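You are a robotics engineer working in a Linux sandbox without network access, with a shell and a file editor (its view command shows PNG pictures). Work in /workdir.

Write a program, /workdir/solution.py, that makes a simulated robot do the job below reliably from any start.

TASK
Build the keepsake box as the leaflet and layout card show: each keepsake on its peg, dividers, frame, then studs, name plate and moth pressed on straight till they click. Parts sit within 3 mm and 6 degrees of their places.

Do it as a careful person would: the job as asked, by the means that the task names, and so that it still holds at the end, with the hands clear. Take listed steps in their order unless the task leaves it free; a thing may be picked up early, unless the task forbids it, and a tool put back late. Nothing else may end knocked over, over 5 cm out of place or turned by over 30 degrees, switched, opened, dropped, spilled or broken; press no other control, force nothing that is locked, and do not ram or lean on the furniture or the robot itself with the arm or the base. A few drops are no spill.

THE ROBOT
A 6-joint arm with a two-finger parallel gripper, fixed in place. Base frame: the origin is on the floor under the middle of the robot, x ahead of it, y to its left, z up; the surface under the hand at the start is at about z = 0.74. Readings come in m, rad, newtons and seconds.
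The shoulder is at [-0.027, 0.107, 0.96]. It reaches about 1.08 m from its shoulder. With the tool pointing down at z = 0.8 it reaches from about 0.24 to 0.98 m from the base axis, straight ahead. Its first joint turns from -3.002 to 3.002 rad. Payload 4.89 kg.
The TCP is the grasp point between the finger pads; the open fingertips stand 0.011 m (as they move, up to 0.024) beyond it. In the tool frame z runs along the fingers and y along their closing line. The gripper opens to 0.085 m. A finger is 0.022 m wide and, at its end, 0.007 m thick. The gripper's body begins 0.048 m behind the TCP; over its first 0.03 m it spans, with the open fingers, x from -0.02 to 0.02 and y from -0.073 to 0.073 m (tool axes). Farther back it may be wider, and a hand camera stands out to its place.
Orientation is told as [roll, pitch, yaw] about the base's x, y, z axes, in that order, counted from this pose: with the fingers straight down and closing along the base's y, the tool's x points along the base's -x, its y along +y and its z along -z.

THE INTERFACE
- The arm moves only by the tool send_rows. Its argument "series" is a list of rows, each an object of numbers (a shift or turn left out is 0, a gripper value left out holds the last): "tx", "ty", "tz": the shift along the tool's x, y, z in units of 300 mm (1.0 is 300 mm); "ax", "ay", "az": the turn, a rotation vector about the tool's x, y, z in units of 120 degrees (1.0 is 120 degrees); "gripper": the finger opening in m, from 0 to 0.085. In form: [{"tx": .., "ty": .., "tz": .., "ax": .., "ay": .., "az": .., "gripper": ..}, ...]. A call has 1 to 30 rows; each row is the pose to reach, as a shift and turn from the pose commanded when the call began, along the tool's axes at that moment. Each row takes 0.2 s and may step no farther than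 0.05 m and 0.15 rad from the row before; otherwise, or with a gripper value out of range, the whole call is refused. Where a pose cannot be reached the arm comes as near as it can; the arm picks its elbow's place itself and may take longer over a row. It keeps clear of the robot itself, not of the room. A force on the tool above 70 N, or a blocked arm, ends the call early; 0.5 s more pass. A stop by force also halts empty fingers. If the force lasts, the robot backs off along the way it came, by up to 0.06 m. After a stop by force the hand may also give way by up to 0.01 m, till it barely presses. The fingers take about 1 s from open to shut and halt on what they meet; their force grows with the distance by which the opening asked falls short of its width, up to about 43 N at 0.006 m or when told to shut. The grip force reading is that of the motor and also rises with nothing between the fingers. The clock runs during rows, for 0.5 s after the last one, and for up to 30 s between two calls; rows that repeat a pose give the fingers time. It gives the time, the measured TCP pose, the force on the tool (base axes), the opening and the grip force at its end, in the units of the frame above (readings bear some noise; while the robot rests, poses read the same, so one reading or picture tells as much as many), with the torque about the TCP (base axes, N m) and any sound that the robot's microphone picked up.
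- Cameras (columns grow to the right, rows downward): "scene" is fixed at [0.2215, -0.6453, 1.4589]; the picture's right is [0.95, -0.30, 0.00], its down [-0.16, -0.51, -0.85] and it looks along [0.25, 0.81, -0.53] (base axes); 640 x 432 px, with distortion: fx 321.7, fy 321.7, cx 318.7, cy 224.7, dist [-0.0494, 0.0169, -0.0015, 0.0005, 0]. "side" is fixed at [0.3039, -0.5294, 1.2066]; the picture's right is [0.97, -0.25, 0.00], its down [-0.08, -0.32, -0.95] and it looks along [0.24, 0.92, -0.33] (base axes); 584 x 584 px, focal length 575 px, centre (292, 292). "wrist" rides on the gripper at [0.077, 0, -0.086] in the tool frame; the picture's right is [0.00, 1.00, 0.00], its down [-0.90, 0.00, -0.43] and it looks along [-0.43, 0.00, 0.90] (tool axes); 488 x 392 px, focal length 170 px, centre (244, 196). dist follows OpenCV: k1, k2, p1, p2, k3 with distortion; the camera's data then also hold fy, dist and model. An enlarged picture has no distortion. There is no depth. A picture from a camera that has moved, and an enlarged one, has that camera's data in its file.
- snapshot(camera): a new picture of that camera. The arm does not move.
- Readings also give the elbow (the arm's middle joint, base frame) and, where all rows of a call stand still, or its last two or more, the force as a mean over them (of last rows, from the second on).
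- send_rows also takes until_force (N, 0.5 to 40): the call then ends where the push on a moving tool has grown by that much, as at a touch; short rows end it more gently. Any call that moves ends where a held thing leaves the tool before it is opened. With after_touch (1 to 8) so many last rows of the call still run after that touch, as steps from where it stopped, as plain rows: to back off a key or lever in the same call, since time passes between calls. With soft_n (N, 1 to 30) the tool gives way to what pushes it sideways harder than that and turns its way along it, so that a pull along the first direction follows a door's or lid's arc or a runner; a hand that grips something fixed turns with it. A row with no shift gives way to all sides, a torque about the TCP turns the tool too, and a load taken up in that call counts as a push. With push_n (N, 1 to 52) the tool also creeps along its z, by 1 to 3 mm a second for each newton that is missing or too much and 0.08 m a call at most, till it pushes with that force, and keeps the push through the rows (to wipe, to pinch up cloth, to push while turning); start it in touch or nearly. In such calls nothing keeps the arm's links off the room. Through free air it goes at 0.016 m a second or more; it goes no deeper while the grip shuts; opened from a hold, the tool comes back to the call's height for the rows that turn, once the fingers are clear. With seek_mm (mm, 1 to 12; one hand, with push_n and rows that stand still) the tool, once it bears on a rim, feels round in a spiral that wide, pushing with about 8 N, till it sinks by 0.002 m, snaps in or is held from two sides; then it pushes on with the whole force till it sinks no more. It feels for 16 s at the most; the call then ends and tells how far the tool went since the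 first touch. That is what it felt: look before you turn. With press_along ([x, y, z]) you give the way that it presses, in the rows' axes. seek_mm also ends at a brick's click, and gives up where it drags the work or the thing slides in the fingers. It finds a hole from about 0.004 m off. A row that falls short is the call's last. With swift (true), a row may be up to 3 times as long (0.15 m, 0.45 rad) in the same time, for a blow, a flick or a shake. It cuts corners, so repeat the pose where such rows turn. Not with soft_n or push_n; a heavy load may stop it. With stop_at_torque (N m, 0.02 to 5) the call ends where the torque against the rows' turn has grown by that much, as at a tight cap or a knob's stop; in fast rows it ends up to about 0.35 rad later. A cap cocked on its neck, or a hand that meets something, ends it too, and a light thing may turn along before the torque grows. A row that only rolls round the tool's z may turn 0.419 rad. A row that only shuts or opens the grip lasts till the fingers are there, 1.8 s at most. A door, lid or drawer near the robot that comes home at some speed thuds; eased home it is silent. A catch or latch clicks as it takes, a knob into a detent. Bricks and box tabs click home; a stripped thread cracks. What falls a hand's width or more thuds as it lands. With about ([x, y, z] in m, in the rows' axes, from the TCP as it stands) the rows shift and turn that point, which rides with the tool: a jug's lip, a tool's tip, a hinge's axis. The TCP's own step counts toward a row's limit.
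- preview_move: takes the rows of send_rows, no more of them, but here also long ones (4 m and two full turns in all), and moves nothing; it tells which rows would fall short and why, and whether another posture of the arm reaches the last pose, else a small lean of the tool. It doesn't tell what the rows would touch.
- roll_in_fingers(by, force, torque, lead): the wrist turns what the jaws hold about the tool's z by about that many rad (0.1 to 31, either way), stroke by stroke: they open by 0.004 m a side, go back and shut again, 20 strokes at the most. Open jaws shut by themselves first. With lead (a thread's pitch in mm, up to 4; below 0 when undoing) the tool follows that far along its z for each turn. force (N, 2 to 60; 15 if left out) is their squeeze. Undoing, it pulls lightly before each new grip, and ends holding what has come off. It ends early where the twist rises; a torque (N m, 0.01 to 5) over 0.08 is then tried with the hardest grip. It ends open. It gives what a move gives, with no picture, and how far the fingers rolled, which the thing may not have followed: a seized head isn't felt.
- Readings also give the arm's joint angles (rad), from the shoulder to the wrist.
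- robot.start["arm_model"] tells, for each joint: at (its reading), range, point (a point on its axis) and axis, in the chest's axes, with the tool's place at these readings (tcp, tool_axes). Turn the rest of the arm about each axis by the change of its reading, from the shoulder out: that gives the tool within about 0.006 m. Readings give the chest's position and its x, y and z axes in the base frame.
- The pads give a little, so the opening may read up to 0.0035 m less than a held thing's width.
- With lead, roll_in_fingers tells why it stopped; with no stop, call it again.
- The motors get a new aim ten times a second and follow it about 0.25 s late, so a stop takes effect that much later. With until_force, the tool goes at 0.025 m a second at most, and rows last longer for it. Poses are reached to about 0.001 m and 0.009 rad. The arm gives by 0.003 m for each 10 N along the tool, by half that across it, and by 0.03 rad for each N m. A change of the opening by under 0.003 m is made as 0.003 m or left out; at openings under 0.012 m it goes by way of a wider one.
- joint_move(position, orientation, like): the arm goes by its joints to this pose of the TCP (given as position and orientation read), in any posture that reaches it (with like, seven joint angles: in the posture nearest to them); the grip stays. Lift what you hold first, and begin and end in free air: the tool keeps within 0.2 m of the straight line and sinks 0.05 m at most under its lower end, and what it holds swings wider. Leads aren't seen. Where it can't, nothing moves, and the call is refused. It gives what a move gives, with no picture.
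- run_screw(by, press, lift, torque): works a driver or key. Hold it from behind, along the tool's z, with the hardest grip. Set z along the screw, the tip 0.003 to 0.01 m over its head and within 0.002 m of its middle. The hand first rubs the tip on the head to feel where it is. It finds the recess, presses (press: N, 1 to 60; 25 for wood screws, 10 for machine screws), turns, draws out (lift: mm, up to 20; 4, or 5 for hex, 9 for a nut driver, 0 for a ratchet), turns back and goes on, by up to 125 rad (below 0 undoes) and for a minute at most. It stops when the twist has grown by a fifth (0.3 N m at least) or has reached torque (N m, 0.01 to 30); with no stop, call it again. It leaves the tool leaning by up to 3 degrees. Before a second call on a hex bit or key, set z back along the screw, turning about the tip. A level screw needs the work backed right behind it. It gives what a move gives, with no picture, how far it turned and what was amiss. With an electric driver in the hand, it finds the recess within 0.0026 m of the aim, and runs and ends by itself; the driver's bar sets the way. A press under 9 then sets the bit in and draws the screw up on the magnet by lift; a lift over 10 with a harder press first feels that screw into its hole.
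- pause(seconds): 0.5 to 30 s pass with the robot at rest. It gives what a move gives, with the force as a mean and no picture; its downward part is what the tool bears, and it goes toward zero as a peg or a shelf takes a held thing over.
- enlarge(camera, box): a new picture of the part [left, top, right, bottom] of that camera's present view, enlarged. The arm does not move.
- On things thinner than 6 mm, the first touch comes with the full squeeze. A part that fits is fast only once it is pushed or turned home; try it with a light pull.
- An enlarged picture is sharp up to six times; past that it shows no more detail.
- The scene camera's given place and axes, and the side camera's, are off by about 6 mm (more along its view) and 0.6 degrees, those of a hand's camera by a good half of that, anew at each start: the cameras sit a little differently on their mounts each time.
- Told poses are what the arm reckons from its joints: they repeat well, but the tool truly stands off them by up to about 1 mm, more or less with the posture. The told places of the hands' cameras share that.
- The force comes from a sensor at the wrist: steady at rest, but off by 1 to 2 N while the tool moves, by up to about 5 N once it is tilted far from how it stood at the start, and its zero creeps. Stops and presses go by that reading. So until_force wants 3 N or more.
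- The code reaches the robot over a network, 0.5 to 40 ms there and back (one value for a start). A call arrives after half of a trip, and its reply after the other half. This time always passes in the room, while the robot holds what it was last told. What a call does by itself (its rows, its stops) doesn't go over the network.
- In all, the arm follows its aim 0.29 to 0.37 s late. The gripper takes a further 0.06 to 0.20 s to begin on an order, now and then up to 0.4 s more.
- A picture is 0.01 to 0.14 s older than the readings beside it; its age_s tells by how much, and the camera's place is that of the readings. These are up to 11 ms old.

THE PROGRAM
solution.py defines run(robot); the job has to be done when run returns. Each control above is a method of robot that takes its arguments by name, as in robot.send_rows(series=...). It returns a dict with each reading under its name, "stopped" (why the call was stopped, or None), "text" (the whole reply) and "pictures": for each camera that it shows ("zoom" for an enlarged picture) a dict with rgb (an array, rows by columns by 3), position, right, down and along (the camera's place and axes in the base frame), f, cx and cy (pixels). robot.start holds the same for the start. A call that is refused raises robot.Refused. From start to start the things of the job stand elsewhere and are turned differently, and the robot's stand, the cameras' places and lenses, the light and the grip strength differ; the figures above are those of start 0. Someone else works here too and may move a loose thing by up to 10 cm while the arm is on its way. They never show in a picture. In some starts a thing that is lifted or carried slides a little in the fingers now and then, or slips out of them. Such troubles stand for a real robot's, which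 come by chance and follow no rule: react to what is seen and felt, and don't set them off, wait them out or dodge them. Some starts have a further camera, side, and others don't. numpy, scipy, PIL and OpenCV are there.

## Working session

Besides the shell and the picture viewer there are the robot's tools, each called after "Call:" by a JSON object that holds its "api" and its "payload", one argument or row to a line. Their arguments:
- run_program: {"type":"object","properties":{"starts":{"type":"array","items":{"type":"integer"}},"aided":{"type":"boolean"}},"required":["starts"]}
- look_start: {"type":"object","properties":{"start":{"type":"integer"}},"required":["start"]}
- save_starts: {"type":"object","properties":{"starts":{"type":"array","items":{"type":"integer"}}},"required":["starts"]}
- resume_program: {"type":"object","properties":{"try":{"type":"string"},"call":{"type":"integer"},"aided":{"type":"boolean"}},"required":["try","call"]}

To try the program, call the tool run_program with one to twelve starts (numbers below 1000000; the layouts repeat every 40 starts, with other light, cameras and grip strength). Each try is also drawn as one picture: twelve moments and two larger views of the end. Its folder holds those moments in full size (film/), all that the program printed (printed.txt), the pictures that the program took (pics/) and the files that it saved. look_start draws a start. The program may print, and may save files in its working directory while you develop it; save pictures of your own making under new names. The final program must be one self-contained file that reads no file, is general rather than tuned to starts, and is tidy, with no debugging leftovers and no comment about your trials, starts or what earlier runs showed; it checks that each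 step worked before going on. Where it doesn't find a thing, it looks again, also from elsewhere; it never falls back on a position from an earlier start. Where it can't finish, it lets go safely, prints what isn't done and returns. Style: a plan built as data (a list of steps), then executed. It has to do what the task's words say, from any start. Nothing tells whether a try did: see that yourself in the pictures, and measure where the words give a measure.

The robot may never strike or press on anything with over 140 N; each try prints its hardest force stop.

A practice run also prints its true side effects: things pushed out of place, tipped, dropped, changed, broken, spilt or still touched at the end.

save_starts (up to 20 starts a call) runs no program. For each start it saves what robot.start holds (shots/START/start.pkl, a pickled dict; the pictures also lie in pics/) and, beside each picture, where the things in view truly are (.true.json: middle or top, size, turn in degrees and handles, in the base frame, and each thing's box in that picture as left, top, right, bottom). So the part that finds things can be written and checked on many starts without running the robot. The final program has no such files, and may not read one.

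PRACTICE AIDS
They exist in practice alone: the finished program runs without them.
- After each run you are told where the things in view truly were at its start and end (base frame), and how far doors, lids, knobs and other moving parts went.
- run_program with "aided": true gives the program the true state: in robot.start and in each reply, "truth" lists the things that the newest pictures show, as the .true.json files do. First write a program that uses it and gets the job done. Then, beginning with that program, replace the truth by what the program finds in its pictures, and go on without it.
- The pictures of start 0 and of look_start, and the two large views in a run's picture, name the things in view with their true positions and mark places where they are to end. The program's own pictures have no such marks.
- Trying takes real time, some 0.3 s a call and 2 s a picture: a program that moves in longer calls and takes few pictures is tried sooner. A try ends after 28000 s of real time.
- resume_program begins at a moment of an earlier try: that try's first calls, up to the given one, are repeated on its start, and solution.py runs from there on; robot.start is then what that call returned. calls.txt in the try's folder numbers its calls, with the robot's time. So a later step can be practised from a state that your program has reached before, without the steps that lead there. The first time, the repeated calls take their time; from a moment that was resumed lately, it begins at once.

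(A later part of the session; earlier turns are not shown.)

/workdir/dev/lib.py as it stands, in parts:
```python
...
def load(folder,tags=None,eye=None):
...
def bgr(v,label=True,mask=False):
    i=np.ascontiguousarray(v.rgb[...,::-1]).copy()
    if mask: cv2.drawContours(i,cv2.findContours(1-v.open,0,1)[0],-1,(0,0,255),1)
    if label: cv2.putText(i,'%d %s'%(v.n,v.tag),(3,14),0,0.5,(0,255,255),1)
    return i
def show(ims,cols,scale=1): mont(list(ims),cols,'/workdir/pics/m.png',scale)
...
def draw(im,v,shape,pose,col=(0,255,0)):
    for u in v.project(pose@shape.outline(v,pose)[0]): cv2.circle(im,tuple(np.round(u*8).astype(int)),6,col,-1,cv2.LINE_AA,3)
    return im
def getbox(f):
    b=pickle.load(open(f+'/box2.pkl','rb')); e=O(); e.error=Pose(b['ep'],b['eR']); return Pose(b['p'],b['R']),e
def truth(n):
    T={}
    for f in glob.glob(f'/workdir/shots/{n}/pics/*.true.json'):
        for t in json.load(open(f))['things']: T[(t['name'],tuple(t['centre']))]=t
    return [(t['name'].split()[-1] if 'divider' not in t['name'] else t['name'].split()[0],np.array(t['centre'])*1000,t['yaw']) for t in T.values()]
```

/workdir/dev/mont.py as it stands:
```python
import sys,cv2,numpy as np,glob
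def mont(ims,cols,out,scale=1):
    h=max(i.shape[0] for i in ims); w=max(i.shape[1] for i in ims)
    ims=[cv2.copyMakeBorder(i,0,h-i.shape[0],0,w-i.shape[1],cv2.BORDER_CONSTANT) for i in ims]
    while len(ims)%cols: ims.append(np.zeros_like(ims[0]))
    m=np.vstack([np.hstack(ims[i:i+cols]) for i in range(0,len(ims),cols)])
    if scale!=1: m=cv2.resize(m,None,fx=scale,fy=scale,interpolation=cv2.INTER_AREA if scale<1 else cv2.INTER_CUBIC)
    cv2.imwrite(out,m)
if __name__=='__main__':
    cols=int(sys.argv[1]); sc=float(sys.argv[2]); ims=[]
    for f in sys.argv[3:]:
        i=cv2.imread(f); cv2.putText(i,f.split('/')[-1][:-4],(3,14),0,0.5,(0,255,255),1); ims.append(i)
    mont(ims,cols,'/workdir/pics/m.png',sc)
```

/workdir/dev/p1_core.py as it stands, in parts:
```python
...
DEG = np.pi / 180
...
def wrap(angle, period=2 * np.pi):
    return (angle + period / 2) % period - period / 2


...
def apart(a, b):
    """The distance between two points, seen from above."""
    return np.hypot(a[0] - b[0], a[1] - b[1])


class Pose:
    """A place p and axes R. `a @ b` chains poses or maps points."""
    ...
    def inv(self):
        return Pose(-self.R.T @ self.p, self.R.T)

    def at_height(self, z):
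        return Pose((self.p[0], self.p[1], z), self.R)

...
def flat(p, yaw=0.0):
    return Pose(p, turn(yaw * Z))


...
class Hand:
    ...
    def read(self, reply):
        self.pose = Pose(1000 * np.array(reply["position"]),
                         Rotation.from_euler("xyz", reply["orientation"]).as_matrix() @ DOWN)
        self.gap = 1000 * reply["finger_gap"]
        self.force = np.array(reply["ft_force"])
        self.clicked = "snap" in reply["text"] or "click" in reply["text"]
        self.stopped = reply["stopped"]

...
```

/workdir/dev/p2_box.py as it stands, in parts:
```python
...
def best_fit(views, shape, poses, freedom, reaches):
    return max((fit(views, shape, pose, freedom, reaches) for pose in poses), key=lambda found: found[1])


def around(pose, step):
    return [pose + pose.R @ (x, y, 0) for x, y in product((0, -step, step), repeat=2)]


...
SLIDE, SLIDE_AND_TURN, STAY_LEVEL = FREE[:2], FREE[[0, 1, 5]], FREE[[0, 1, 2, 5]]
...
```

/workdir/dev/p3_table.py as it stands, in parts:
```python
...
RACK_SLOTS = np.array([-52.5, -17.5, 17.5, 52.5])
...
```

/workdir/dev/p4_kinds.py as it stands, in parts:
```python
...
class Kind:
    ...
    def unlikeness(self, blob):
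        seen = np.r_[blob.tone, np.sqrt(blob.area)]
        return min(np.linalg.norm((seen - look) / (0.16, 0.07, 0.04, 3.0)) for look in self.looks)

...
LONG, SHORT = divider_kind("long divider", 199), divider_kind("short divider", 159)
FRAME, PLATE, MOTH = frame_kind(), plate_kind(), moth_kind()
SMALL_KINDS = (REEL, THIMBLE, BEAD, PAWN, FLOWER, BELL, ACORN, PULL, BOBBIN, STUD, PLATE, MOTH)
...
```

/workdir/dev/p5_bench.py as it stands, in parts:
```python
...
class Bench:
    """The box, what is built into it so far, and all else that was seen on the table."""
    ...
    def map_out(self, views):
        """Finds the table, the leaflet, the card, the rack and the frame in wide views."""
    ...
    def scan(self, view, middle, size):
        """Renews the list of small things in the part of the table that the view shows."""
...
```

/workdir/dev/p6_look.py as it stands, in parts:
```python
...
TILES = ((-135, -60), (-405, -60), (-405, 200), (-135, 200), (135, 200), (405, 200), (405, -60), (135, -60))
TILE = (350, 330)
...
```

Call:
{"api": "run_program", "payload": {
  "starts": [6,2,3,8,11,17]
}}

```text
start 6: the program ran to its end; ended at 94 s after 94 calls; force stops 0; side effects: none; picture: runs/017_start6/film.png
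truly, at the start (base frame, m): long divider middle [0.911, 0.329, 0.76], turned -45.0 degrees; short divider middle [0.887, 0.304, 0.76], turned -45.0 degrees; long divider middle [0.961, 0.378, 0.76], turned -45.0 degrees; short divider middle [0.936, 0.354, 0.76], turned -45.0 degrees; red thread reel middle [0.766, 0.192, 0.754], turned -61.0 degrees; silver thimble middle [0.835, 0.244, 0.752], turned -37.0 degrees; blue melon bead middle [0.817, 0.302, 0.75], turned -124.0 degrees; chess pawn middle [0.816, 0.159, 0.755], turned -178.0 degrees; clay flower middle [0.606, 0.272, 0.751], turned -84.0 degrees; brass bell middle [0.713, 0.226, 0.754], turned -151.0 degrees; wooden acorn middle [0.843, 0.12, 0.754], turned -113.0 degrees; china drawer pull middle [0.513, 0.403, 0.752], turned 28.0 degrees; green thread bobbin middle [0.854, 0.425, 0.75], turned 134.0 degrees; face frame middle [0.371, 0.656, 0.746], turned 143.0 degrees; corner stud middle [0.578, 0.567, 0.745], turned 170.0 degrees; corner stud middle [0.65, 0.63, 0.745], turned -129.0 degrees
truly, at the end (base frame, m): long divider middle [0.911, 0.329, 0.76], turned -45.0 degrees; short divider middle [0.887, 0.304, 0.76], turned -45.0 degrees; long divider middle [0.961, 0.378, 0.76], turned -45.0 degrees; short divider middle [0.936, 0.354, 0.76], turned -45.0 degrees; red thread reel middle [0.766, 0.192, 0.754], turned -61.0 degrees; silver thimble middle [0.835, 0.244, 0.752], turned -37.0 degrees; blue melon bead middle [0.817, 0.302, 0.75], turned -124.0 degrees; chess pawn middle [0.816, 0.159, 0.755], turned -178.0 degrees; clay flower middle [0.606, 0.272, 0.751], turned -84.0 degrees; brass bell middle [0.713, 0.226, 0.754], turned -151.0 degrees; wooden acorn middle [0.843, 0.12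, 0.754], turned -113.0 degrees; china drawer pull middle [0.513, 0.403, 0.752], turned 28.0 degrees; green thread bobbin middle [0.854, 0.425, 0.75], turned 134.0 degrees; face frame middle [0.371, 0.656, 0.746], turned 143.0 degrees; corner stud middle [0.578, 0.567, 0.745], turned 170.0 degrees; corner stud middle [0.65, 0.63, 0.745], turned -129.0 degrees
15 blobs 2 boards True 1

start 2: the program ran to its end; ended at 94 s after 93 calls; force stops 0; side effects: none; picture: runs/017_start2/film.png
truly, at the start (base frame, m): long divider middle [0.841, 0.4, 0.76], turned -45.0 degrees; short divider middle [0.816, 0.375, 0.76], turned -45.0 degrees; long divider middle [0.89, 0.449, 0.76], turned -45.0 degrees; short divider middle [0.865, 0.424, 0.76], turned -45.0 degrees; red thread reel middle [0.598, 0.296, 0.754], turned 127.0 degrees; silver thimble middle [0.723, 0.575, 0.752], turned 90.0 degrees; blue melon bead middle [0.882, 0.222, 0.75], turned -5.0 degrees; chess pawn middle [0.631, 0.245, 0.755], turned -93.0 degrees; clay flower middle [0.649, 0.34, 0.751], turned -154.0 degrees; brass bell middle [0.682, 0.189, 0.754], turned 65.0 degrees; wooden acorn middle [0.761, 0.185, 0.754], turned 46.0 degrees; china drawer pull middle [0.831, 0.254, 0.752], turned -33.0 degrees; green thread bobbin middle [0.507, 0.371, 0.75], turned 34.0 degrees; face frame middle [0.325, 0.681, 0.746], turned -47.0 degrees; corner stud middle [0.661, 0.642, 0.745], turned -75.0 degrees; corner stud middle [0.493, 0.784, 0.745], turned 44.0 degrees
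truly, at the end (base frame, m): long divider middle [0.841, 0.4, 0.76], turned -45.0 degrees; short divider middle [0.816, 0.375, 0.76], turned -45.0 degrees; long divider middle [0.89, 0.449, 0.76], turned -45.0 degrees; short divider middle [0.865, 0.424, 0.76], turned -45.0 degrees; red thread reel middle [0.598, 0.296, 0.754], turned 127.0 degrees; silver thimble middle [0.723, 0.575, 0.752], turned 90.0 degrees; blue melon bead middle [0.882, 0.222, 0.75], turned -5.0 degrees; chess pawn middle [0.631, 0.245, 0.755], turned -93.0 degrees; clay flower middle [0.649, 0.34, 0.751], turned -154.0 degrees; brass bell middle [0.682, 0.189, 0.754], turned 65.0 degrees; wooden acorn middle [0.761, 0.185, 0.754], turned 46.0 degrees; china drawer pull middle [0.831, 0.254, 0.752], turned -33.0 degrees; green thread bobbin middle [0.507, 0.371, 0.75], turned 34.0 degrees; face frame middle [0.325, 0.681, 0.746], turned -47.0 degrees; corner stud middle [0.661, 0.642, 0.745], turned -75.0 degrees; corner stud middle [0.493, 0.784, 0.745], turned 44.0 degrees
15 blobs 2 boards True 1

start 3: the program ran to its end; ended at 96 s after 95 calls; force stops 0; side effects: none; picture: runs/017_start3/film.png
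truly, at the start (base frame, m): long divider middle [0.876, 0.293, 0.76], turned -45.0 degrees; short divider middle [0.851, 0.269, 0.76], turned -45.0 degrees; long divider middle [0.926, 0.343, 0.76], turned -45.0 degrees; short divider middle [0.901, 0.318, 0.76], turned -45.0 degrees; red thread reel middle [0.856, 0.104, 0.754], turned -33.0 degrees; silver thimble middle [0.735, 0.248, 0.752], turned -71.0 degrees; blue melon bead middle [0.643, 0.203, 0.75], turned 45.0 degrees; chess pawn middle [0.811, 0.405, 0.755], turned -53.0 degrees; clay flower middle [0.83, 0.166, 0.751], turned 134.0 degrees; brass bell middle [0.723, 0.138, 0.754], turned 12.0 degrees; wooden acorn middle [0.551, 0.256, 0.754], turned -87.0 degrees; china drawer pull middle [0.822, 0.48, 0.752], turned -111.0 degrees; green thread bobbin middle [0.698, 0.216, 0.75], turned 17.0 degrees; face frame middle [0.356, 0.638, 0.746], turned 135.0 degrees; corner stud middle [0.422, 0.433, 0.745], turned -141.0 degrees; corner stud middle [0.529, 0.771, 0.745], turned -45.0 degrees
truly, at the end (base frame, m): long divider middle [0.876, 0.293, 0.76], turned -45.0 degrees; short divider middle [0.851, 0.269, 0.76], turned -45.0 degrees; long divider middle [0.926, 0.343, 0.76], turned -45.0 degrees; short divider middle [0.901, 0.318, 0.76], turned -45.0 degrees; red thread reel middle [0.856, 0.104, 0.754], turned -33.0 degrees; silver thimble middle [0.735, 0.248, 0.752], turned -71.0 degrees; blue melon bead middle [0.643, 0.203, 0.75], turned 45.0 degrees; chess pawn middle [0.811, 0.405, 0.755], turned -53.0 degrees; clay flower middle [0.83, 0.166, 0.751], turned 134.0 degrees; brass bell middle [0.723, 0.138, 0.754], turned 12.0 degrees; wooden acorn middle [0.551, 0.256, 0.754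], turned -87.0 degrees; china drawer pull middle [0.822, 0.48, 0.752], turned -111.0 degrees; green thread bobbin middle [0.698, 0.216, 0.75], turned 17.0 degrees; face frame middle [0.356, 0.638, 0.746], turned 135.0 degrees; corner stud middle [0.422, 0.433, 0.745], turned -141.0 degrees; corner stud middle [0.529, 0.771, 0.745], turned -45.0 degrees
15 blobs 2 boards True 1

start 8: the program ran to its end; ended at 101 s after 95 calls; force stops 0; side effects: none; picture: runs/017_start8/film.png
truly, at the start (base frame, m): long divider middle [0.4, -0.629, 0.76], turned -135.0 degrees; short divider middle [0.375, -0.604, 0.76], turned -135.0 degrees; long divider middle [0.449, -0.678, 0.76], turned -135.0 degrees; short divider middle [0.424, -0.653, 0.76], turned -135.0 degrees; red thread reel middle [0.47, -0.772, 0.754], turned 92.0 degrees; silver thimble middle [0.358, -0.432, 0.752], turned -127.0 degrees; blue melon bead middle [0.276, -0.571, 0.75], turned -44.0 degrees; chess pawn middle [0.306, -0.442, 0.755], turned -63.0 degrees; clay flower middle [0.308, -0.753, 0.751], turned -140.0 degrees; brass bell middle [0.334, -0.549, 0.754], turned -108.0 degrees; wooden acorn middle [0.292, -0.38, 0.754], turned -1.0 degrees; china drawer pull middle [0.226, -0.488, 0.752], turned -145.0 degrees; green thread bobbin middle [0.256, -0.52, 0.75], turned -42.0 degrees; face frame middle [0.683, -0.117, 0.746], turned -36.0 degrees; corner stud middle [0.551, -0.204, 0.745], turned 86.0 degrees; corner stud middle [0.583, -0.242, 0.745], turned 140.0 degrees
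truly, at the end (base frame, m): long divider middle [0.4, -0.629, 0.76], turned -135.0 degrees; short divider middle [0.375, -0.604, 0.76], turned -135.0 degrees; long divider middle [0.449, -0.678, 0.76], turned -135.0 degrees; short divider middle [0.424, -0.653, 0.76], turned -135.0 degrees; red thread reel middle [0.47, -0.772, 0.754], turned 92.0 degrees; silver thimble middle [0.358, -0.432, 0.752], turned -127.0 degrees; blue melon bead middle [0.276, -0.571, 0.75], turned -44.0 degrees; chess pawn middle [0.306, -0.442, 0.755], turned -63.0 degrees; clay flower middle [0.308, -0.753, 0.751], turned -140.0 degrees; brass bell middle [0.334, -0.549, 0.754], turned -108.0 degrees; wooden acorn middle [0.292, -0.38, 0.754], turned -1.0 degrees; china drawer pull middle [0.226, -0.488, 0.752], turned -145.0 degrees; green thread bobbin middle [0.256, -0.52, 0.75], turned -42.0 degrees; face frame middle [0.683, -0.117, 0.746], turned -36.0 degrees; corner stud middle [0.551, -0.204, 0.745], turned 86.0 degrees; corner stud middle [0.583, -0.242, 0.745], turned 140.0 degrees
15 blobs 2 boards True 1

start 11: the program ran to its end; ended at 94 s after 96 calls; force stops 0; side effects: none; picture: runs/017_start11/film.png
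truly, at the start (base frame, m): long divider middle [0.841, 0.329, 0.76], turned -45.0 degrees; short divider middle [0.816, 0.304, 0.76], turned -45.0 degrees; long divider middle [0.89, 0.379, 0.76], turned -45.0 degrees; short divider middle [0.865, 0.354, 0.76], turned -45.0 degrees; red thread reel middle [0.724, 0.323, 0.754], turned -180.0 degrees; silver thimble middle [0.966, 0.418, 0.752], turned 36.0 degrees; blue melon bead middle [0.769, 0.139, 0.75], turned 74.0 degrees; chess pawn middle [0.695, 0.264, 0.755], turned -21.0 degrees; clay flower middle [0.833, 0.168, 0.751], turned -140.0 degrees; brass bell middle [0.696, 0.524, 0.754], turned 70.0 degrees; wooden acorn middle [0.69, 0.198, 0.754], turned 1.0 degrees; china drawer pull middle [0.542, 0.276, 0.752], turned -37.0 degrees; green thread bobbin middle [0.898, 0.209, 0.75], turned 26.0 degrees; face frame middle [0.317, 0.58, 0.746], turned -52.0 degrees; corner stud middle [0.509, 0.632, 0.745], turned -33.0 degrees; corner stud middle [0.319, 0.797, 0.745], turned -107.0 degrees
truly, at the end (base frame, m): long divider middle [0.841, 0.329, 0.76], turned -45.0 degrees; short divider middle [0.816, 0.304, 0.76], turned -45.0 degrees; long divider middle [0.89, 0.379, 0.76], turned -45.0 degrees; short divider middle [0.865, 0.354, 0.76], turned -45.0 degrees; red thread reel middle [0.724, 0.323, 0.754], turned -180.0 degrees; silver thimble middle [0.966, 0.418, 0.752], turned 36.0 degrees; blue melon bead middle [0.769, 0.139, 0.75], turned 74.0 degrees; chess pawn middle [0.695, 0.264, 0.755], turned -21.0 degrees; clay flower middle [0.833, 0.168, 0.751], turned -140.0 degrees; brass bell middle [0.696, 0.524, 0.754], turned 70.0 degrees; wooden acorn middle [0.69, 0.198, 0.754],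 turned 1.0 degrees; china drawer pull middle [0.542, 0.276, 0.752], turned -37.0 degrees; green thread bobbin middle [0.898, 0.209, 0.75], turned 26.0 degrees; face frame middle [0.317, 0.58, 0.746], turned -52.0 degrees; corner stud middle [0.509, 0.632, 0.745], turned -33.0 degrees; corner stud middle [0.319, 0.797, 0.745], turned -107.0 degrees
15 blobs 2 boards True 1

start 17: the program ran to its end; ended at 91 s after 93 calls; force stops 0; side effects: none; picture: runs/017_start17/film.png
truly, at the start (base frame, m): long divider middle [0.805, 0.364, 0.76], turned -45.0 degrees; short divider middle [0.781, 0.339, 0.76], turned -45.0 degrees; long divider middle [0.855, 0.414, 0.76], turned -45.0 degrees; short divider middle [0.83, 0.389, 0.76], turned -45.0 degrees; red thread reel middle [0.56, 0.285, 0.754], turned 39.0 degrees; silver thimble middle [0.84, 0.187, 0.752], turned 93.0 degrees; blue melon bead middle [0.627, 0.31, 0.75], turned -142.0 degrees; chess pawn middle [0.723, 0.299, 0.755], turned -4.0 degrees; clay flower middle [0.966, 0.338, 0.751], turned 39.0 degrees; brass bell middle [0.74, 0.24, 0.754], turned -114.0 degrees; wooden acorn middle [0.661, 0.54, 0.754], turned -166.0 degrees; china drawer pull middle [0.633, 0.212, 0.752], turned -126.0 degrees; green thread bobbin middle [0.641, 0.363, 0.75], turned 45.0 degrees; face frame middle [0.273, 0.739, 0.746], turned 158.0 degrees; corner stud middle [0.514, 0.701, 0.745], turned 26.0 degrees; corner stud middle [0.431, 0.658, 0.745], turned 85.0 degrees
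truly, at the end (base frame, m): long divider middle [0.805, 0.364, 0.76], turned -45.0 degrees; short divider middle [0.781, 0.339, 0.76], turned -45.0 degrees; long divider middle [0.855, 0.414, 0.76], turned -45.0 degrees; short divider middle [0.83, 0.389, 0.76], turned -45.0 degrees; red thread reel middle [0.56, 0.285, 0.754], turned 39.0 degrees; silver thimble middle [0.84, 0.187, 0.752], turned 93.0 degrees; blue melon bead middle [0.627, 0.31, 0.75], turned -142.0 degrees; chess pawn middle [0.723, 0.299, 0.755], turned -4.0 degrees; clay flower middle [0.966, 0.338, 0.751], turned 39.0 degrees; brass bell middle [0.74, 0.24, 0.754], turned -114.0 degrees; wooden acorn middle [0.661, 0.54, 0.754], turned -166.0 degrees; china drawer pull middle [0.633, 0.212, 0.752], turned -126.0 degrees; green thread bobbin middle [0.641, 0.363, 0.75], turned 45.0 degrees; face frame middle [0.273, 0.739, 0.746], turned 158.0 degrees; corner stud middle [0.514, 0.701, 0.745], turned 26.0 degrees; corner stud middle [0.431, 0.658, 0.745], turned 85.0 degrees
15 blobs 2 boards True 1
```

```bash
cd /workdir; cat > dev/a_ident.py <<'E'
exec(open('/workdir/dev/lib.py').read())
import time
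rows=[];ims=[]
for run,n in (('016',0),('017',6),('017',2),('017',3),('017',8),('017',11),('017',17)):
    f=f'runs/{run}_start{n}'; box,e=getbox(f); tone=pickle.load(open(f+'/box2.pkl','rb'))['tone']
    V=load(f,lambda i,t:t.startswith(('near','close','survey')),e); T=truth(n)
    B=Bench(box,tone); S=[v for v in V if v.tag=='survey']; B.map_out(S[::2])
    for (x,y),v in zip(TILES,S[1::2]): B.scan(v,box@(x,y,0),TILE)
    sv=list(B.blobs)
    for near,close in zip([v for v in V if v.tag.startswith('near')],[v for v in V if v.tag.startswith('close')]):
        p=np.r_[[float(a) for a in near.tag.split()[1:]],B.z]
        t=min(T,key=lambda t:apart(t[1],p)); name=t[0] if apart(t[1],p)<15 else '?'
        s=min(sv,key=lambda b:apart(b.pose.p,p))
        B.scan(near,p,(170,170)); b=min(B.blobs,key=lambda b:apart(b.pose.p,p))
        if apart(b.pose.p,p)>14: print('lost',n,name); continue
        res={}
        for k in SMALL_KINDS:
            if k.unlikeness(b)>9 and k.name.split()[-1]!=name: continue
            seeds=[b.pose.at_height(B.z)]
            if k.turns==1: seeds=[b.pose.at_height(B.z)@flat((0,0,0),a) for a in (0,np.pi)]
            pose,sh=best_fit([close],k.shape,seeds,SLIDE if k.turns>1 else SLIDE_AND_TURN,(5,3,1.5))
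            res[k.name.split()[-1]]=(pose,sh,k.unlikeness(b),k.unlikeness(s))
        best=max(res,key=lambda k:res[k][1]-0.05*res[k][2])
        if name=='?': name=best+'?'
        k=name.strip('?')
        rows.append((name,n,b.tone,np.sqrt(b.area),s.tone,np.sqrt(s.area),res,(res[k][0].p-t[1])[:2] if '?' not in name else np.zeros(2),best))
        K=[q for q in SMALL_KINDS if q.name.endswith(k)][0]
        ims.append((k,cv2.resize(draw(bgr(close,False),close,K.shape,res[k][0])[76:316,124:364],(170,170),interpolation=cv2.INTER_AREA)))
for r in sorted(rows,key=lambda r:r[0]):
    k=r[0].strip('?'); o=sorted(((v[1]-0.05*v[2],q) for q,v in r[6].items() if q!=k),reverse=True)[:1]
    print('%-8s %2d'%r[:2],r[2],'%.1f'%r[3],'| sh %.2f un %.1f sv %.1f'%r[6][k][1:],r[7].round(1),' '.join('%s %.2f/%.1f'%(q,*r[6][q][1:3]) for _,q in o),'' if r[8]==k else 'WRONG')
pickle.dump(rows,open('/tmp/rows.pkl','wb'))
show([i for k,i in sorted(ims,key=lambda a:a[0])],11,1)
E
time python3 dev/a_ident.py
```

```text
lost 0 pawn
acorn     0 [-0.3   0.7  -0.04] 21.1 | sh 0.94 un 0.5 sv 0.5 [0.6 0.3] bell 0.56/4.4 
acorn     6 [-0.2   0.78 -0.04] 20.5 | sh 0.94 un 1.6 sv 0.6 [ 0.3 -0.1] bell 0.61/4.7 
acorn     2 [-0.21  0.77 -0.04] 20.5 | sh 0.93 un 1.6 sv 0.7 [ 0.4 -0.2] bobbin 0.62/6.1 
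acorn     3 [-0.2   0.78 -0.04] 20.4 | sh 0.97 un 1.7 sv 0.7 [ 0.3 -0.7] bell 0.59/4.7 
acorn     8 [-0.22  0.78 -0.04] 20.6 | sh 0.93 un 1.7 sv 0.5 [0.6 0. ] bell 0.63/4.7 
acorn    11 [-0.3   0.77 -0.03] 20.9 | sh 0.94 un 1.4 sv 0.7 [0.8 0.4] bell 0.54/4.4 
acorn    17 [-0.36  0.68 -0.03] 21.4 | sh 0.94 un 0.3 sv 0.6 [1.4 0.6] bell 0.62/4.3 
bead      0 [-0.12 -0.78 -0.09] 22.3 | sh 0.64 un 2.6 sv 1.2 [-0.9 -0. ]  
bead      6 [-0.08 -0.78 -0.09] 22.0 | sh 0.59 un 2.6 sv 0.8 [-1.2 -0.4]  
bead      2 [-0.11 -0.78 -0.09] 22.2 | sh 0.60 un 2.6 sv 0.4 [-0.2  0.5]  
bead      3 [-0.07 -0.79 -0.09] 22.3 | sh 0.59 un 2.7 sv 0.3 [-1.3 -0.7]  
bead      8 [-0.15 -0.81 -0.08] 22.4 | sh 0.60 un 3.1 sv 0.9 [-0.3  0.4]  
bead     11 [-0.18 -0.8  -0.09] 22.4 | sh 0.63 un 2.9 sv 1.8 [0.4 0.4]  
bead     17 [-0.11 -0.82 -0.09] 22.1 | sh 0.61 un 3.1 sv 1.2 [0.2 0.4]  
bell      0 [-0.26  0.78  0.16] 20.3 | sh 0.80 un 1.4 sv 0.4 [-0.1 -0.1] acorn 0.56/5.3 
bell      6 [-0.19  0.78  0.16] 20.4 | sh 0.61 un 1.5 sv 0.4 [ 0.1 -0.9] acorn 0.58/5.2 
bell      2 [-0.21  0.78  0.15] 20.2 | sh 0.70 un 1.5 sv 0.7 [-0.1  0. ] acorn 0.52/5.1 
bell      3 [-0.22  0.76  0.15] 20.4 | sh 0.67 un 1.2 sv 0.6 [-1.1 -0.7] acorn 0.64/5.0 
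bell      8 [-0.24  0.79  0.16] 20.4 | sh 0.83 un 1.4 sv 0.6 [-0.5  0.8] acorn 0.66/5.2 
bell     11 [-0.29  0.82  0.17] 20.5 | sh 0.85 un 1.9 sv 0.9 [-0.1 -0.2] acorn 0.63/5.6 
bell     17 [-0.29  0.76  0.15] 20.5 | sh 0.81 un 1.0 sv 0.6 [0.8 0.3] acorn 0.59/5.0 
bobbin    0 [0.19 0.56 0.08] 21.9 | sh 0.70 un 1.6 sv 1.4 [-0.2  0.6] acorn 0.58/4.7 
bobbin    6 [0.26 0.55 0.11] 17.5 | sh 0.56 un 2.5 sv 2.1 [ 0.  -0.2] acorn 0.56/5.8 
bobbin    2 [0.27 0.54 0.08] 21.5 | sh 0.65 un 1.6 sv 1.0 [-0.4 -0.2] bell 0.57/4.6 
bobbin    3 [0.27 0.57 0.08] 21.8 | sh 0.73 un 1.9 sv 2.1 [ 0.2 -0.6] acorn 0.62/4.9 
bobbin    8 [0.23 0.57 0.08] 22.1 | sh 0.73 un 1.8 sv 1.1 [-0.2  0.2] acorn 0.56/4.8 
bobbin   11 [0.17 0.54 0.07] 22.6 | sh 0.68 un 1.4 sv 1.0 [0.4 0.4] acorn 0.62/4.6 
bobbin   17 [0.31 0.55 0.07] 22.0 | sh 0.85 un 1.8 sv 1.9 [1.  1.1] acorn 0.61/5.2 
flower    0 [ 0.37  0.38 -0.3 ] 22.8 | sh 0.67 un 1.7 sv 1.1 [-0.2  0.3] pull 0.54/8.3 
flower    6 [ 0.46  0.4  -0.3 ] 22.7 | sh 0.71 un 2.1 sv 0.4 [-0.6 -0.6] pull 0.51/8.4 
flower    2 [ 0.45  0.38 -0.3 ] 22.7 | sh 0.74 un 2.0 sv 1.1 [-0.7 -0.1] pull 0.54/8.3 
flower    3 [ 0.41  0.4  -0.31] 22.7 | sh 0.69 un 2.1 sv 0.1 [-1.3 -0.5] pull 0.52/8.6 
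flower    8 [ 0.4  0.4 -0.3] 23.2 | sh 0.65 un 1.9 sv 0.7 [-0.9  0.4] pull 0.52/8.4 
flower   11 [ 0.34  0.39 -0.29] 23.5 | sh 0.60 un 1.5 sv 0.1 [-0.3  0.1] pull 0.55/8.3 
flower   17 [ 0.34  0.38 -0.29] 23.4 | sh 0.60 un 1.4 sv 1.0 [-0.4  0.4] reel 0.49/7.3 
moth?     0 [-0.29  0.89  0.17] 31.6 | sh 0.77 un 1.6 sv 0.5 [0. 0.] bell 0.37/4.4 
moth?     6 [-0.28  0.95  0.18] 30.7 | sh 0.82 un 2.5 sv 1.0 [0. 0.] bell 0.30/4.8 
moth?     2 [-0.26  0.92  0.17] 30.6 | sh 0.78 un 2.0 sv 0.5 [0. 0.] bell 0.49/4.4 
moth?     3 [-0.25  0.95  0.18] 30.8 | sh 0.79 un 2.4 sv 1.1 [0. 0.] bell 0.38/4.8 
moth?     8 [-0.34  0.92  0.18] 31.3 | sh 0.82 un 2.2 sv 0.4 [0. 0.] bell 0.30/4.6 
moth?    11 [-0.35  0.91  0.18] 31.4 | sh 0.83 un 2.1 sv 1.3 [0. 0.] bell 0.53/4.6 
moth?    17 [-0.27  0.95  0.18] 31.0 | sh 0.85 un 2.4 sv 1.3 [0. 0.] bell 0.34/4.8 
pawn      6 [-0.52  0.11 -0.02] 19.6 | sh 0.98 un 1.5 sv 0.5 [-0.5 -0.8] thimble 0.50/3.3 
pawn      2 [-0.52  0.12 -0.03] 19.6 | sh 0.94 un 1.5 sv 0.8 [ 0.3 -0.3] thimble 0.48/3.3 
pawn      3 [-0.59  0.12 -0.02] 16.8 | sh 0.91 un 1.3 sv 1.1 [-1.1 -1. ] thimble 0.51/3.9 
pawn      8 [-0.61  0.09 -0.03] 17.4 | sh 0.95 un 1.0 sv 1.1 [-0.5  0.5] thimble 0.46/4.0 
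pawn     11 [-0.65  0.11 -0.03] 19.6 | sh 0.98 un 0.7 sv 1.0 [-0.1  0.7] acorn 0.78/8.5 
pawn     17 [-0.59  0.1  -0.02] 20.2 | sh 0.95 un 1.1 sv 1.3 [0.4 0.5] thimble 0.47/3.7 
plate?    0 [ 0.15  0.62 -0.03] 36.3 | sh 0.83 un 1.1 sv 1.0 [0. 0.] reel 0.24/2.9 
plate?    6 [ 0.09  0.6  -0.03] 36.7 | sh 0.80 un 0.9 sv 0.7 [0. 0.] reel 0.22/3.0 
plate?    2 [ 0.12  0.6  -0.03] 36.5 | sh 0.83 un 0.9 sv 0.7 [0. 0.] reel 0.38/2.9 
plate?    3 [ 0.14  0.63 -0.03] 36.7 | sh 0.81 un 1.2 sv 0.5 [0. 0.] reel 0.20/3.0 
plate?    8 [ 0.16  0.64 -0.04] 36.7 | sh 0.80 un 1.3 sv 0.4 [0. 0.] reel 0.16/3.0 
plate?   11 [ 0.11  0.68 -0.03] 36.3 | sh 0.79 un 2.0 sv 0.7 [0. 0.] reel 0.32/3.2 
plate?   17 [ 0.16  0.63 -0.03] 36.8 | sh 0.73 un 1.2 sv 0.6 [0. 0.] reel 0.29/3.0 
pull      0 [ 0.81  0.14 -0.02] 22.8 | sh 0.80 un 0.8 sv 0.2 [0.3 0.6] flower 0.70/7.3 
pull      6 [ 0.88  0.14 -0.01] 23.0 | sh 0.80 un 1.2 sv 0.8 [ 0.1 -0.8] flower 0.71/7.6 
pull      2 [ 0.85  0.16 -0.01] 22.9 | sh 0.71 un 1.0 sv 0.3 [-0.1  0.7] flower 0.69/7.5 
pull      3 [ 0.88  0.16 -0.01] 22.8 | sh 0.51 un 1.2 sv 0.9 [ 0.7 -0.2] flower 0.65/7.5 
pull      8 [ 0.84  0.15 -0.01] 23.1 | sh 0.71 un 0.9 sv 0.7 [-0.7 -0.4] flower 0.66/7.4 
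pull     11 [ 0.87  0.13 -0.02] 23.1 | sh 0.57 un 1.1 sv 0.5 [0.9 1. ] flower 0.68/7.6 
pull     17 [ 0.81  0.14 -0.01] 23.0 | sh 0.68 un 0.7 sv 0.7 [1. 0.] flower 0.70/7.4 
reel      0 [ 0.29  0.63 -0.02] 27.1 | sh 0.67 un 1.0 sv 2.5 [-0.1  0.5] pull 0.77/7.7 
reel      6 [ 0.32  0.64 -0.02] 27.2 | sh 0.70 un 1.2 sv 0.6 [ 0.4 -0.4] pull 0.73/7.8 
reel      2 [ 0.35  0.64 -0.02] 27.1 | sh 0.75 un 1.3 sv 2.0 [-0.3  0.7] pull 0.74/7.7 
reel      3 [ 0.32  0.64 -0.02] 27.3 | sh 0.68 un 1.2 sv 2.0 [-0.6 -0.4] pull 0.71/7.8 
reel      8 [ 0.33  0.65 -0.02] 27.7 | sh 0.75 un 1.3 sv 0.7 [-0.7 -0.1] pull 0.68/8.0 
reel     11 [ 0.29  0.61 -0.01] 27.6 | sh 0.85 un 0.9 sv 1.0 [0.2 0.2] pull 0.66/7.5 
reel     17 [ 0.36  0.63 -0.02] 27.3 | sh 0.64 un 1.3 sv 2.6 [0.5 0.2] pull 0.70/7.6 
stud      0 [ 0.38  0.14 -0.01] 13.8 | sh 0.77 un 0.3 sv 0.5 [-0.   0.7] thimble 0.45/0.3 
stud      0 [ 0.38  0.14 -0.01] 13.3 | sh 0.74 un 0.3 sv 0.3 [-0.9  0.4] thimble 0.43/0.2 
stud      6 [ 0.46  0.16 -0.01] 13.9 | sh 0.80 un 0.5 sv 0.7 [-0.2 -0.4] thimble 0.48/0.8 
stud      6 [ 0.42  0.15 -0.  ] 14.3 | sh 0.82 un 0.4 sv 0.7 [ 0.3 -1.1] thimble 0.49/0.6 
stud      2 [ 0.44  0.17 -0.01] 14.0 | sh 0.80 un 0.6 sv 0.8 [-0.5  0.7] thimble 0.55/0.8 
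stud      2 [ 0.47  0.16 -0.01] 13.3 | sh 0.76 un 0.5 sv 0.8 [0.4 0.3] thimble 0.50/0.8 
stud      3 [ 0.49  0.15 -0.01] 13.2 | sh 0.76 un 0.5 sv 0.6 [-0.  -0.7] thimble 0.45/0.9 
stud      3 [ 0.44  0.15 -0.01] 13.9 | sh 0.74 un 0.3 sv 0.6 [-0.3 -0.5] thimble 0.37/0.6 
stud      8 [ 0.37  0.13 -0.01] 14.6 | sh 0.79 un 0.5 sv 0.6 [-0.3  0.2] thimble 0.44/0.6 
stud      8 [ 0.37  0.14 -0.01] 14.3 | sh 0.72 un 0.4 sv 0.6 [ 0.3 -0.2] thimble 0.41/0.5 
stud     11 [ 0.34  0.14 -0.01] 14.3 | sh 0.78 un 0.6 sv 0.2 [-0.3  0.3] thimble 0.55/0.4 
stud     11 [ 0.36  0.13 -0.01] 14.2 | sh 0.77 un 0.5 sv 0.5 [0.1 1.1] thimble 0.51/0.4 
stud     17 [ 0.33  0.14 -0.01] 14.5 | sh 0.74 un 0.7 sv 0.4 [0.3 0.7] thimble 0.53/0.5 
stud     17 [ 0.36  0.14 -0.01] 14.1 | sh 0.75 un 0.4 sv 0.5 [0.6 1.4] thimble 0.48/0.4 
stud?     0 [ 0.39  0.15 -0.01] 14.0 | sh 0.78 un 0.4 sv 0.5 [0. 0.] thimble 0.42/0.5 
stud?     0 [ 0.41  0.14 -0.01] 13.8 | sh 0.80 un 0.2 sv 0.5 [0. 0.] thimble 0.50/0.5 
stud?     6 [ 0.49  0.15 -0.01] 13.1 | sh 0.80 un 0.5 sv 0.6 [0. 0.] thimble 0.53/0.9 
stud?     6 [ 0.42  0.15 -0.01] 14.1 | sh 0.75 un 0.4 sv 0.4 [0. 0.] thimble 0.48/0.6 
stud?     2 [ 0.45  0.16 -0.01] 13.5 | sh 0.71 un 0.5 sv 0.8 [0. 0.] thimble 0.65/0.7 
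stud?     2 [ 0.36  0.15 -0.01] 14.2 | sh 0.82 un 0.5 sv 0.4 [0. 0.] thimble 0.57/0.4 
stud?     3 [ 0.42  0.15 -0.01] 14.1 | sh 0.69 un 0.4 sv 0.7 [0. 0.] thimble 0.39/0.6 
stud?     3 [ 0.42  0.16 -0.01] 14.2 | sh 0.82 un 0.4 sv 0.4 [0. 0.] thimble 0.38/0.7 
stud?     8 [ 0.41  0.16 -0.01] 13.8 | sh 0.72 un 0.4 sv 0.7 [0. 0.] thimble 0.44/0.5 
stud?     8 [ 0.4   0.15 -0.01] 13.8 | sh 0.75 un 0.3 sv 0.1 [0. 0.] thimble 0.44/0.5 
stud?    11 [ 0.45  0.15 -0.01] 13.2 | sh 0.69 un 0.3 sv 0.7 [0. 0.] thimble 0.48/0.7 
stud?    11 [ 0.36  0.14 -0.01] 13.9 | sh 0.78 un 0.4 sv 0.4 [0. 0.] thimble 0.52/0.3 
stud?    17 [ 0.41  0.14 -0.01] 13.6 | sh 0.78 un 0.1 sv 0.5 [0. 0.] thimble 0.50/0.4 
stud?    17 [ 0.34  0.14 -0.01] 14.3 | sh 0.77 un 0.5 sv 0.4 [0. 0.] thimble 0.46/0.4 
thimble   0 [ 0.32  0.13 -0.01] 13.6 | sh 0.80 un 0.3 sv 0.5 [-0.3 -0.3] stud 0.42/0.6 
thimble   6 [ 0.42  0.16 -0.01] 12.7 | sh 0.75 un 0.5 sv 0.4 [-0.6 -1.4] stud 0.55/0.4 
thimble   2 [ 0.31  0.15 -0.  ] 15.2 | sh 0.96 un 0.8 sv 0.3 [0.4 0.1] stud 0.65/1.0 
thimble   3 [ 0.44  0.15 -0.01] 12.9 | sh 0.72 un 0.6 sv 0.7 [-0.7 -0.9] stud 0.53/0.4 
thimble   8 [ 0.53  0.15 -0.01] 12.9 | sh 0.74 un 1.1 sv 0.9 [-0.3  0.4] stud 0.66/0.8 
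thimble  11 [ 0.31  0.14 -0.01] 14.1 | sh 0.67 un 0.4 sv 0.2 [0.4 0.1] stud 0.62/0.7 
thimble  17 [ 0.28  0.13 -0.01] 13.7 | sh 0.61 un 0.5 sv 0.5 [ 0.1 -0. ] stud 0.66/0.9 WRONG
real	0m25.998s
user	0m26.077s
sys	0m0.329s
```

View /workdir/pics/m.png

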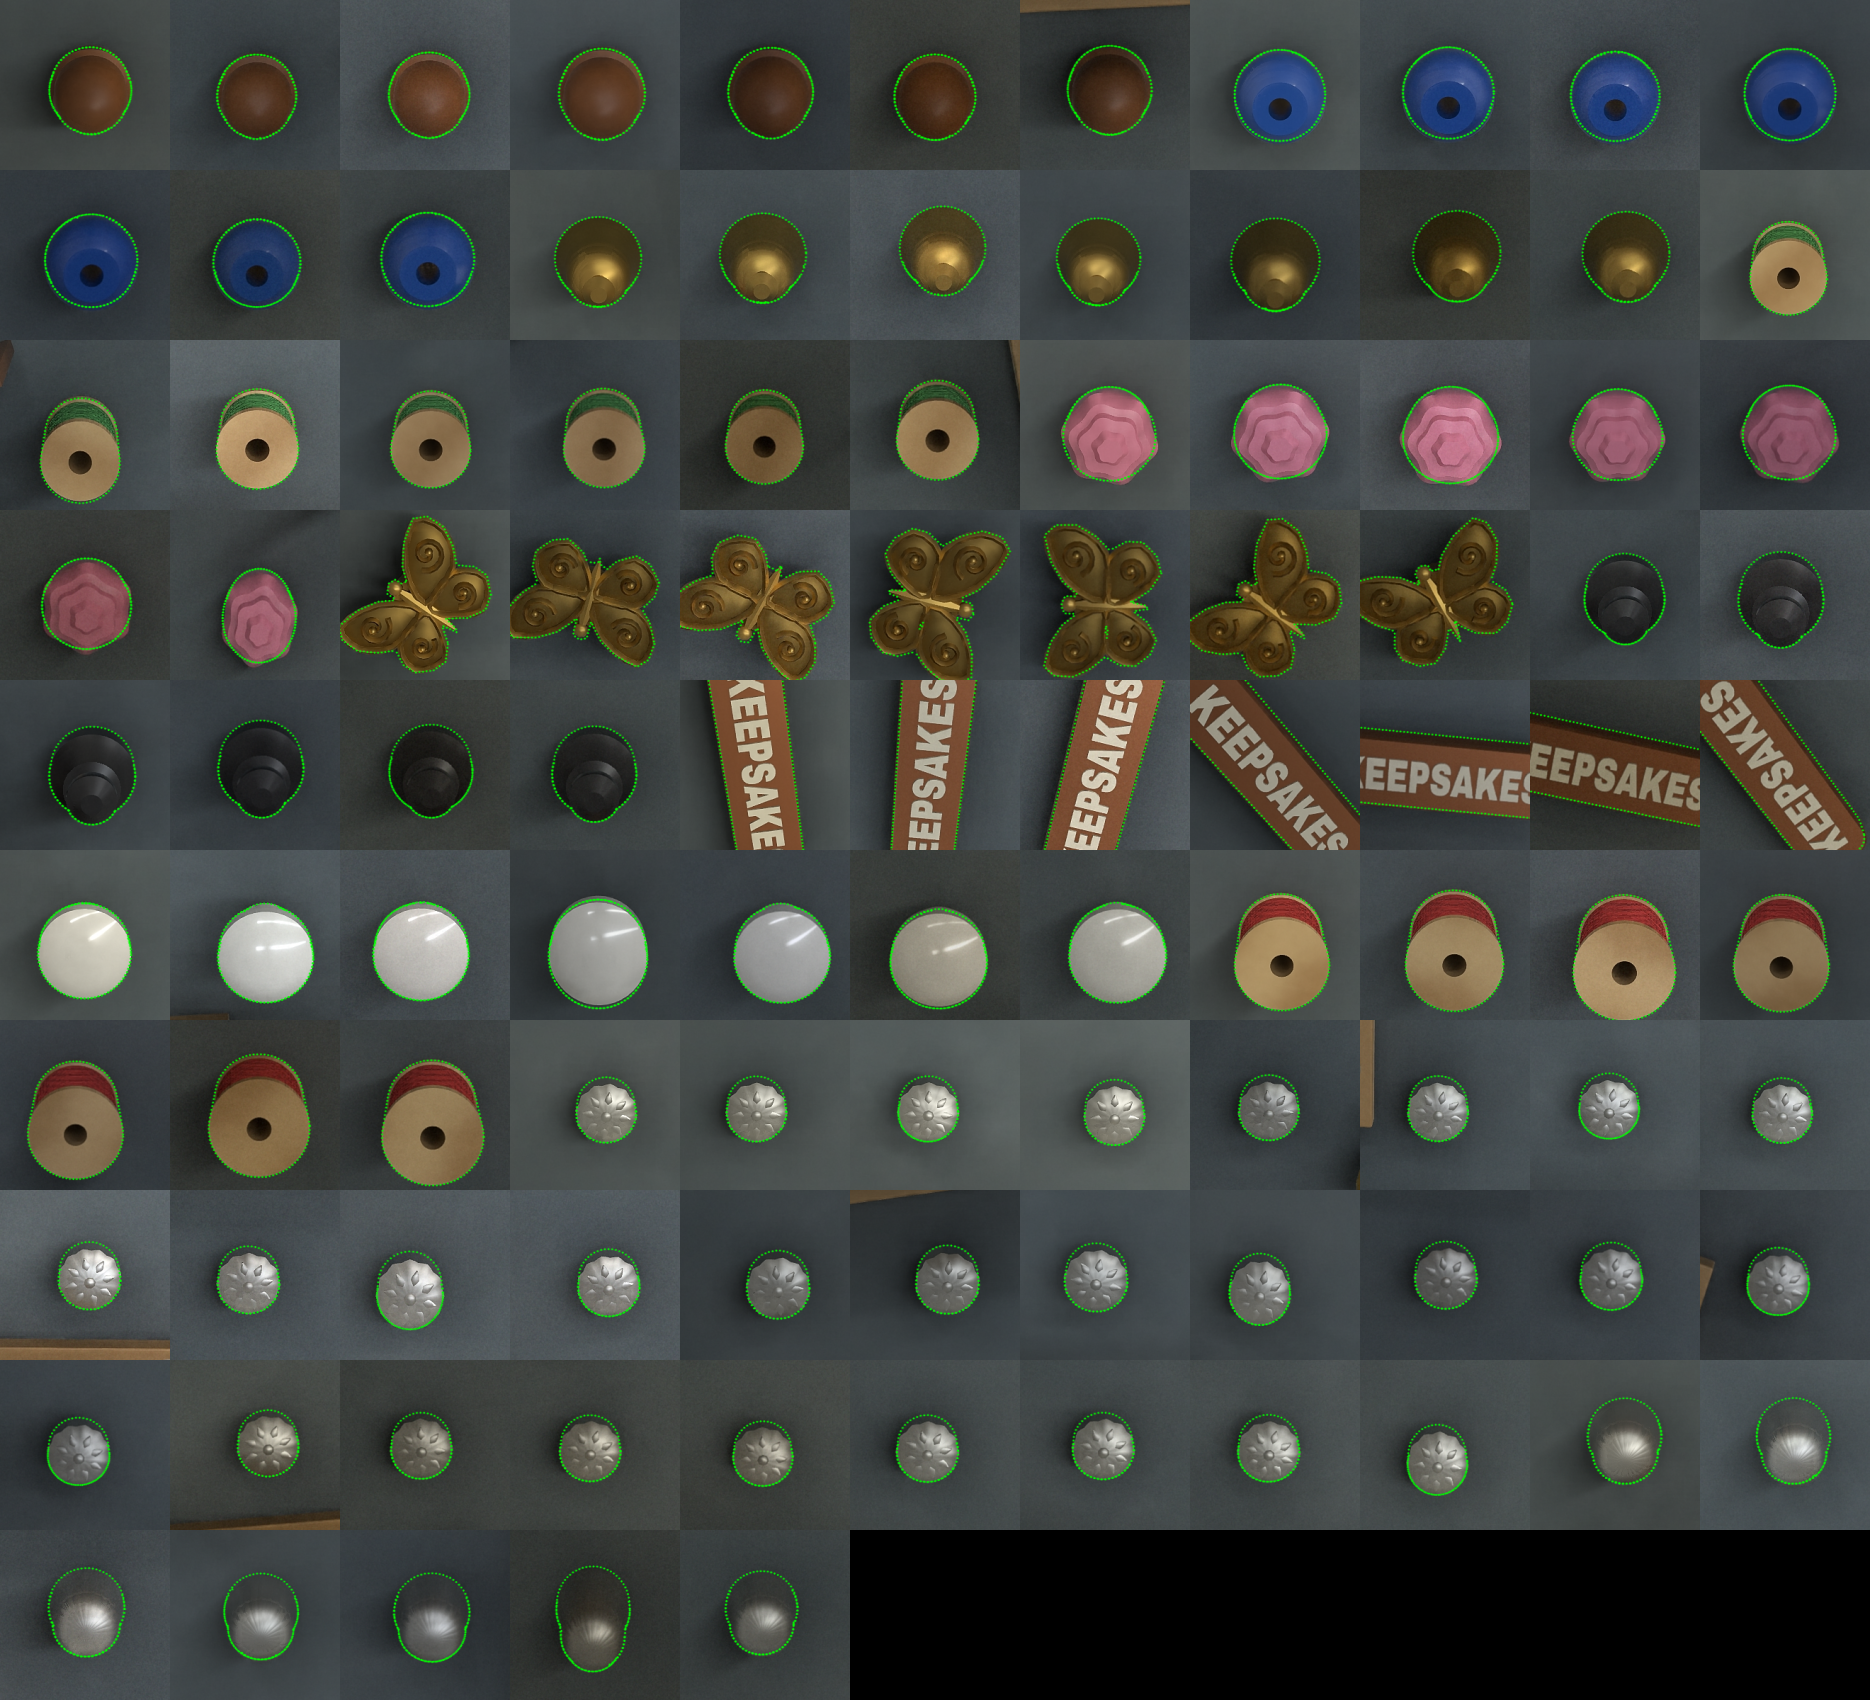

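```bash
cd /workdir; cat > dev/a_rack.py <<'E'
exec(open('/workdir/dev/lib.py').read())
ims=[]
for run,n in (('016',0),('017',6),('017',2),('017',3),('017',8),('017',11),('017',17)):
    f=f'runs/{run}_start{n}'; box,e=getbox(f); tone=pickle.load(open(f+'/box2.pkl','rb'))['tone']
    V=load(f,['survey','rack','frame'],e); T=truth(n)
    B=Bench(box,tone); S=[v for v in V if v.tag=='survey']; B.map_out(S[::2])
    v=[v for v in V if v.tag=='rack'][0]; im=bgr(v)
    print(n,(box.inv()@B.rack).p,round((B.rack.yaw-box.yaw)/DEG,1))
    for y in RACK_SLOTS:
        out=[]
        for k in (LONG,SHORT):
            seed=B.rack@Pose((0,y,5))
            pose,sh=best_fit([v],k.shape,[seed+seed.R@(x,d,0) for d in (0,-4,4,-8,8) for x in (0,)],SLIDE_AND_TURN,(4,2.5,1.2))
            t=min(T,key=lambda t:apart(t[1],pose.p))
            out.append('%s %.2f %s yaw %.2f'%(k.name[:5],sh,(box.R.T@(pose.p-t[1]))[:2].round(1),wrap(pose.yaw/DEG-t[2],180)))
            if t[0]==k.name.split()[0]: draw(im,v,k.shape,pose)
        print('  ',t[0],out)
    ims.append(im)
    v=[v for v in V if v.tag=='frame'][0]; pose,sh=best_fit([v],FRAME.shape,around(B.loose[0].pose,5)[:1],SLIDE_AND_TURN,(7,4,2))
    t=[t for t in T if t[0]=='frame'][0]; print('   frame %.2f'%sh,(pose.p-t[1])[:2],round(wrap(pose.yaw/DEG-t[2],180),2))
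    if n==0: ims.append(draw(bgr(v),v,FRAME.shape,pose))
show(ims,4,1)
E
time python3 dev/a_rack.py
```

```text
0 [263. 125.   0.] 0.0
   short ['long  0.48 [ 0.5 -0.3] yaw -0.01', 'short 0.67 [-0.2 -0.3] yaw -0.01']
   long ['long  0.75 [-0.2  0.7] yaw 0.01', 'short 0.67 [0.2 0.7] yaw 0.01']
   short ['long  0.53 [0.5 0.3] yaw 0.01', 'short 0.71 [-0.4  0.3] yaw 0.01']
   long ['long  0.82 [-0.2 -0. ] yaw 0.01', 'short 0.74 [ 0.5 -0. ] yaw -0.00']
   frame 0.53 [-1.08  0.55] -0.28
6 [263. 127.   0.] 0.0
   short ['long  0.46 [ 1.  -0.7] yaw -0.03', 'short 0.61 [ 0.1 -0.7] yaw -0.02']
   long ['long  0.73 [ 0.9 -0.4] yaw 0.01', 'short 0.62 [ 4.1 -0.4] yaw 0.00']
   short ['long  0.50 [ 1.7 -0.8] yaw 0.01', 'short 0.69 [ 0.9 -0.8] yaw 0.02']
   long ['long  0.68 [ 0.1 -0.3] yaw 0.01', 'short 0.62 [-0.  -0.3] yaw -0.00']
   frame 0.69 [ 0.22 -0.04] -0.14
2 [263. 125.   0.] 0.0
   short ['long  0.46 [ 0.9 -0.2] yaw -0.01', 'short 0.64 [-0.1 -0.2] yaw 0.00']
   long ['long  0.77 [ 0.  -0.6] yaw 0.03', 'short 0.69 [-0.  -0.6] yaw 0.03']
   short ['long  0.51 [0.8 0.4] yaw 0.01', 'short 0.68 [0.1 0.4] yaw 0.02']
   long ['long  0.77 [-0.2  0.1] yaw 0.02', 'short 0.68 [-1.1  0.1] yaw 0.01']
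   frame 0.67 [-0.88 -0.32] 0.49
3 [263. 125.   0.] 3.0
   short ['long  0.42 [ 4.6 -0.7] yaw -0.04', 'short 0.56 [ 1.1 -0.7] yaw -0.02']
   long ['long  0.76 [ 0.4 -0.5] yaw -0.02', 'short 0.67 [-2.5 -0.5] yaw -0.03']
   short ['long  0.51 [ 0.2 -1. ] yaw -0.03', 'short 0.66 [ 0.5 -1. ] yaw -0.04']
   long ['long  0.79 [ 0.7 -1.4] yaw -0.05', 'short 0.71 [-1.6 -1.4] yaw -0.05']
   frame 0.50 [-0.15 -0.88] 0.28
8 [261. 119.   0.] 3.0
   short ['long  0.42 [ 1.9 -0.3] yaw -0.10', 'short 0.57 [ 0.1 -0.3] yaw -0.10']
   long ['long  0.56 [ 0.3 -0.6] yaw -0.03', 'short 0.48 [ 0.1 -0.6] yaw -0.04']
   short ['long  0.49 [-1.7  0.4] yaw -0.03', 'short 0.68 [0.2 0.4] yaw -0.03']
   long ['long  0.66 [0.5 0. ] yaw 0.01', 'short 0.61 [-3.5 -0. ] yaw -0.03']
   frame 0.61 [-0.2   0.17] -0.55
11 [263. 125.   0.] 3.0
   short ['long  0.37 [3.2 0.8] yaw -0.04', 'short 0.47 [-0.   0.8] yaw -0.03']
   long ['long  0.44 [-0.4  0.4] yaw 0.00', 'short 0.39 [-4.6  0.4] yaw 0.01']
   short ['long  0.34 [0.3 0.7] yaw -0.04', 'short 0.44 [0.5 0.7] yaw -0.04']
   long ['long  0.42 [0.4 0.5] yaw 0.03', 'short 0.34 [-1.6  0.5] yaw 0.01']
   frame 0.66 [-0.22 -0.03] -0.25
17 [263. 125.   0.] 0.0
   short ['long  0.42 [0.3 1.1] yaw 0.03', 'short 0.56 [-0.4  1.1] yaw 0.04']
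   long ['long  0.60 [0.8 1.4] yaw 0.07', 'short 0.52 [6.7 1.4] yaw 0.06']
   short ['long  0.48 [0.9 1. ] yaw 0.04', 'short 0.63 [0.8 1. ] yaw 0.05']
   long ['long  0.67 [0.6 0.7] yaw 0.07', 'short 0.58 [0.8 0.7] yaw 0.05']
   frame 0.69 [0.49 0.54] 0.42
real	0m18.695s
user	0m18.681s
sys	0m0.297s
```

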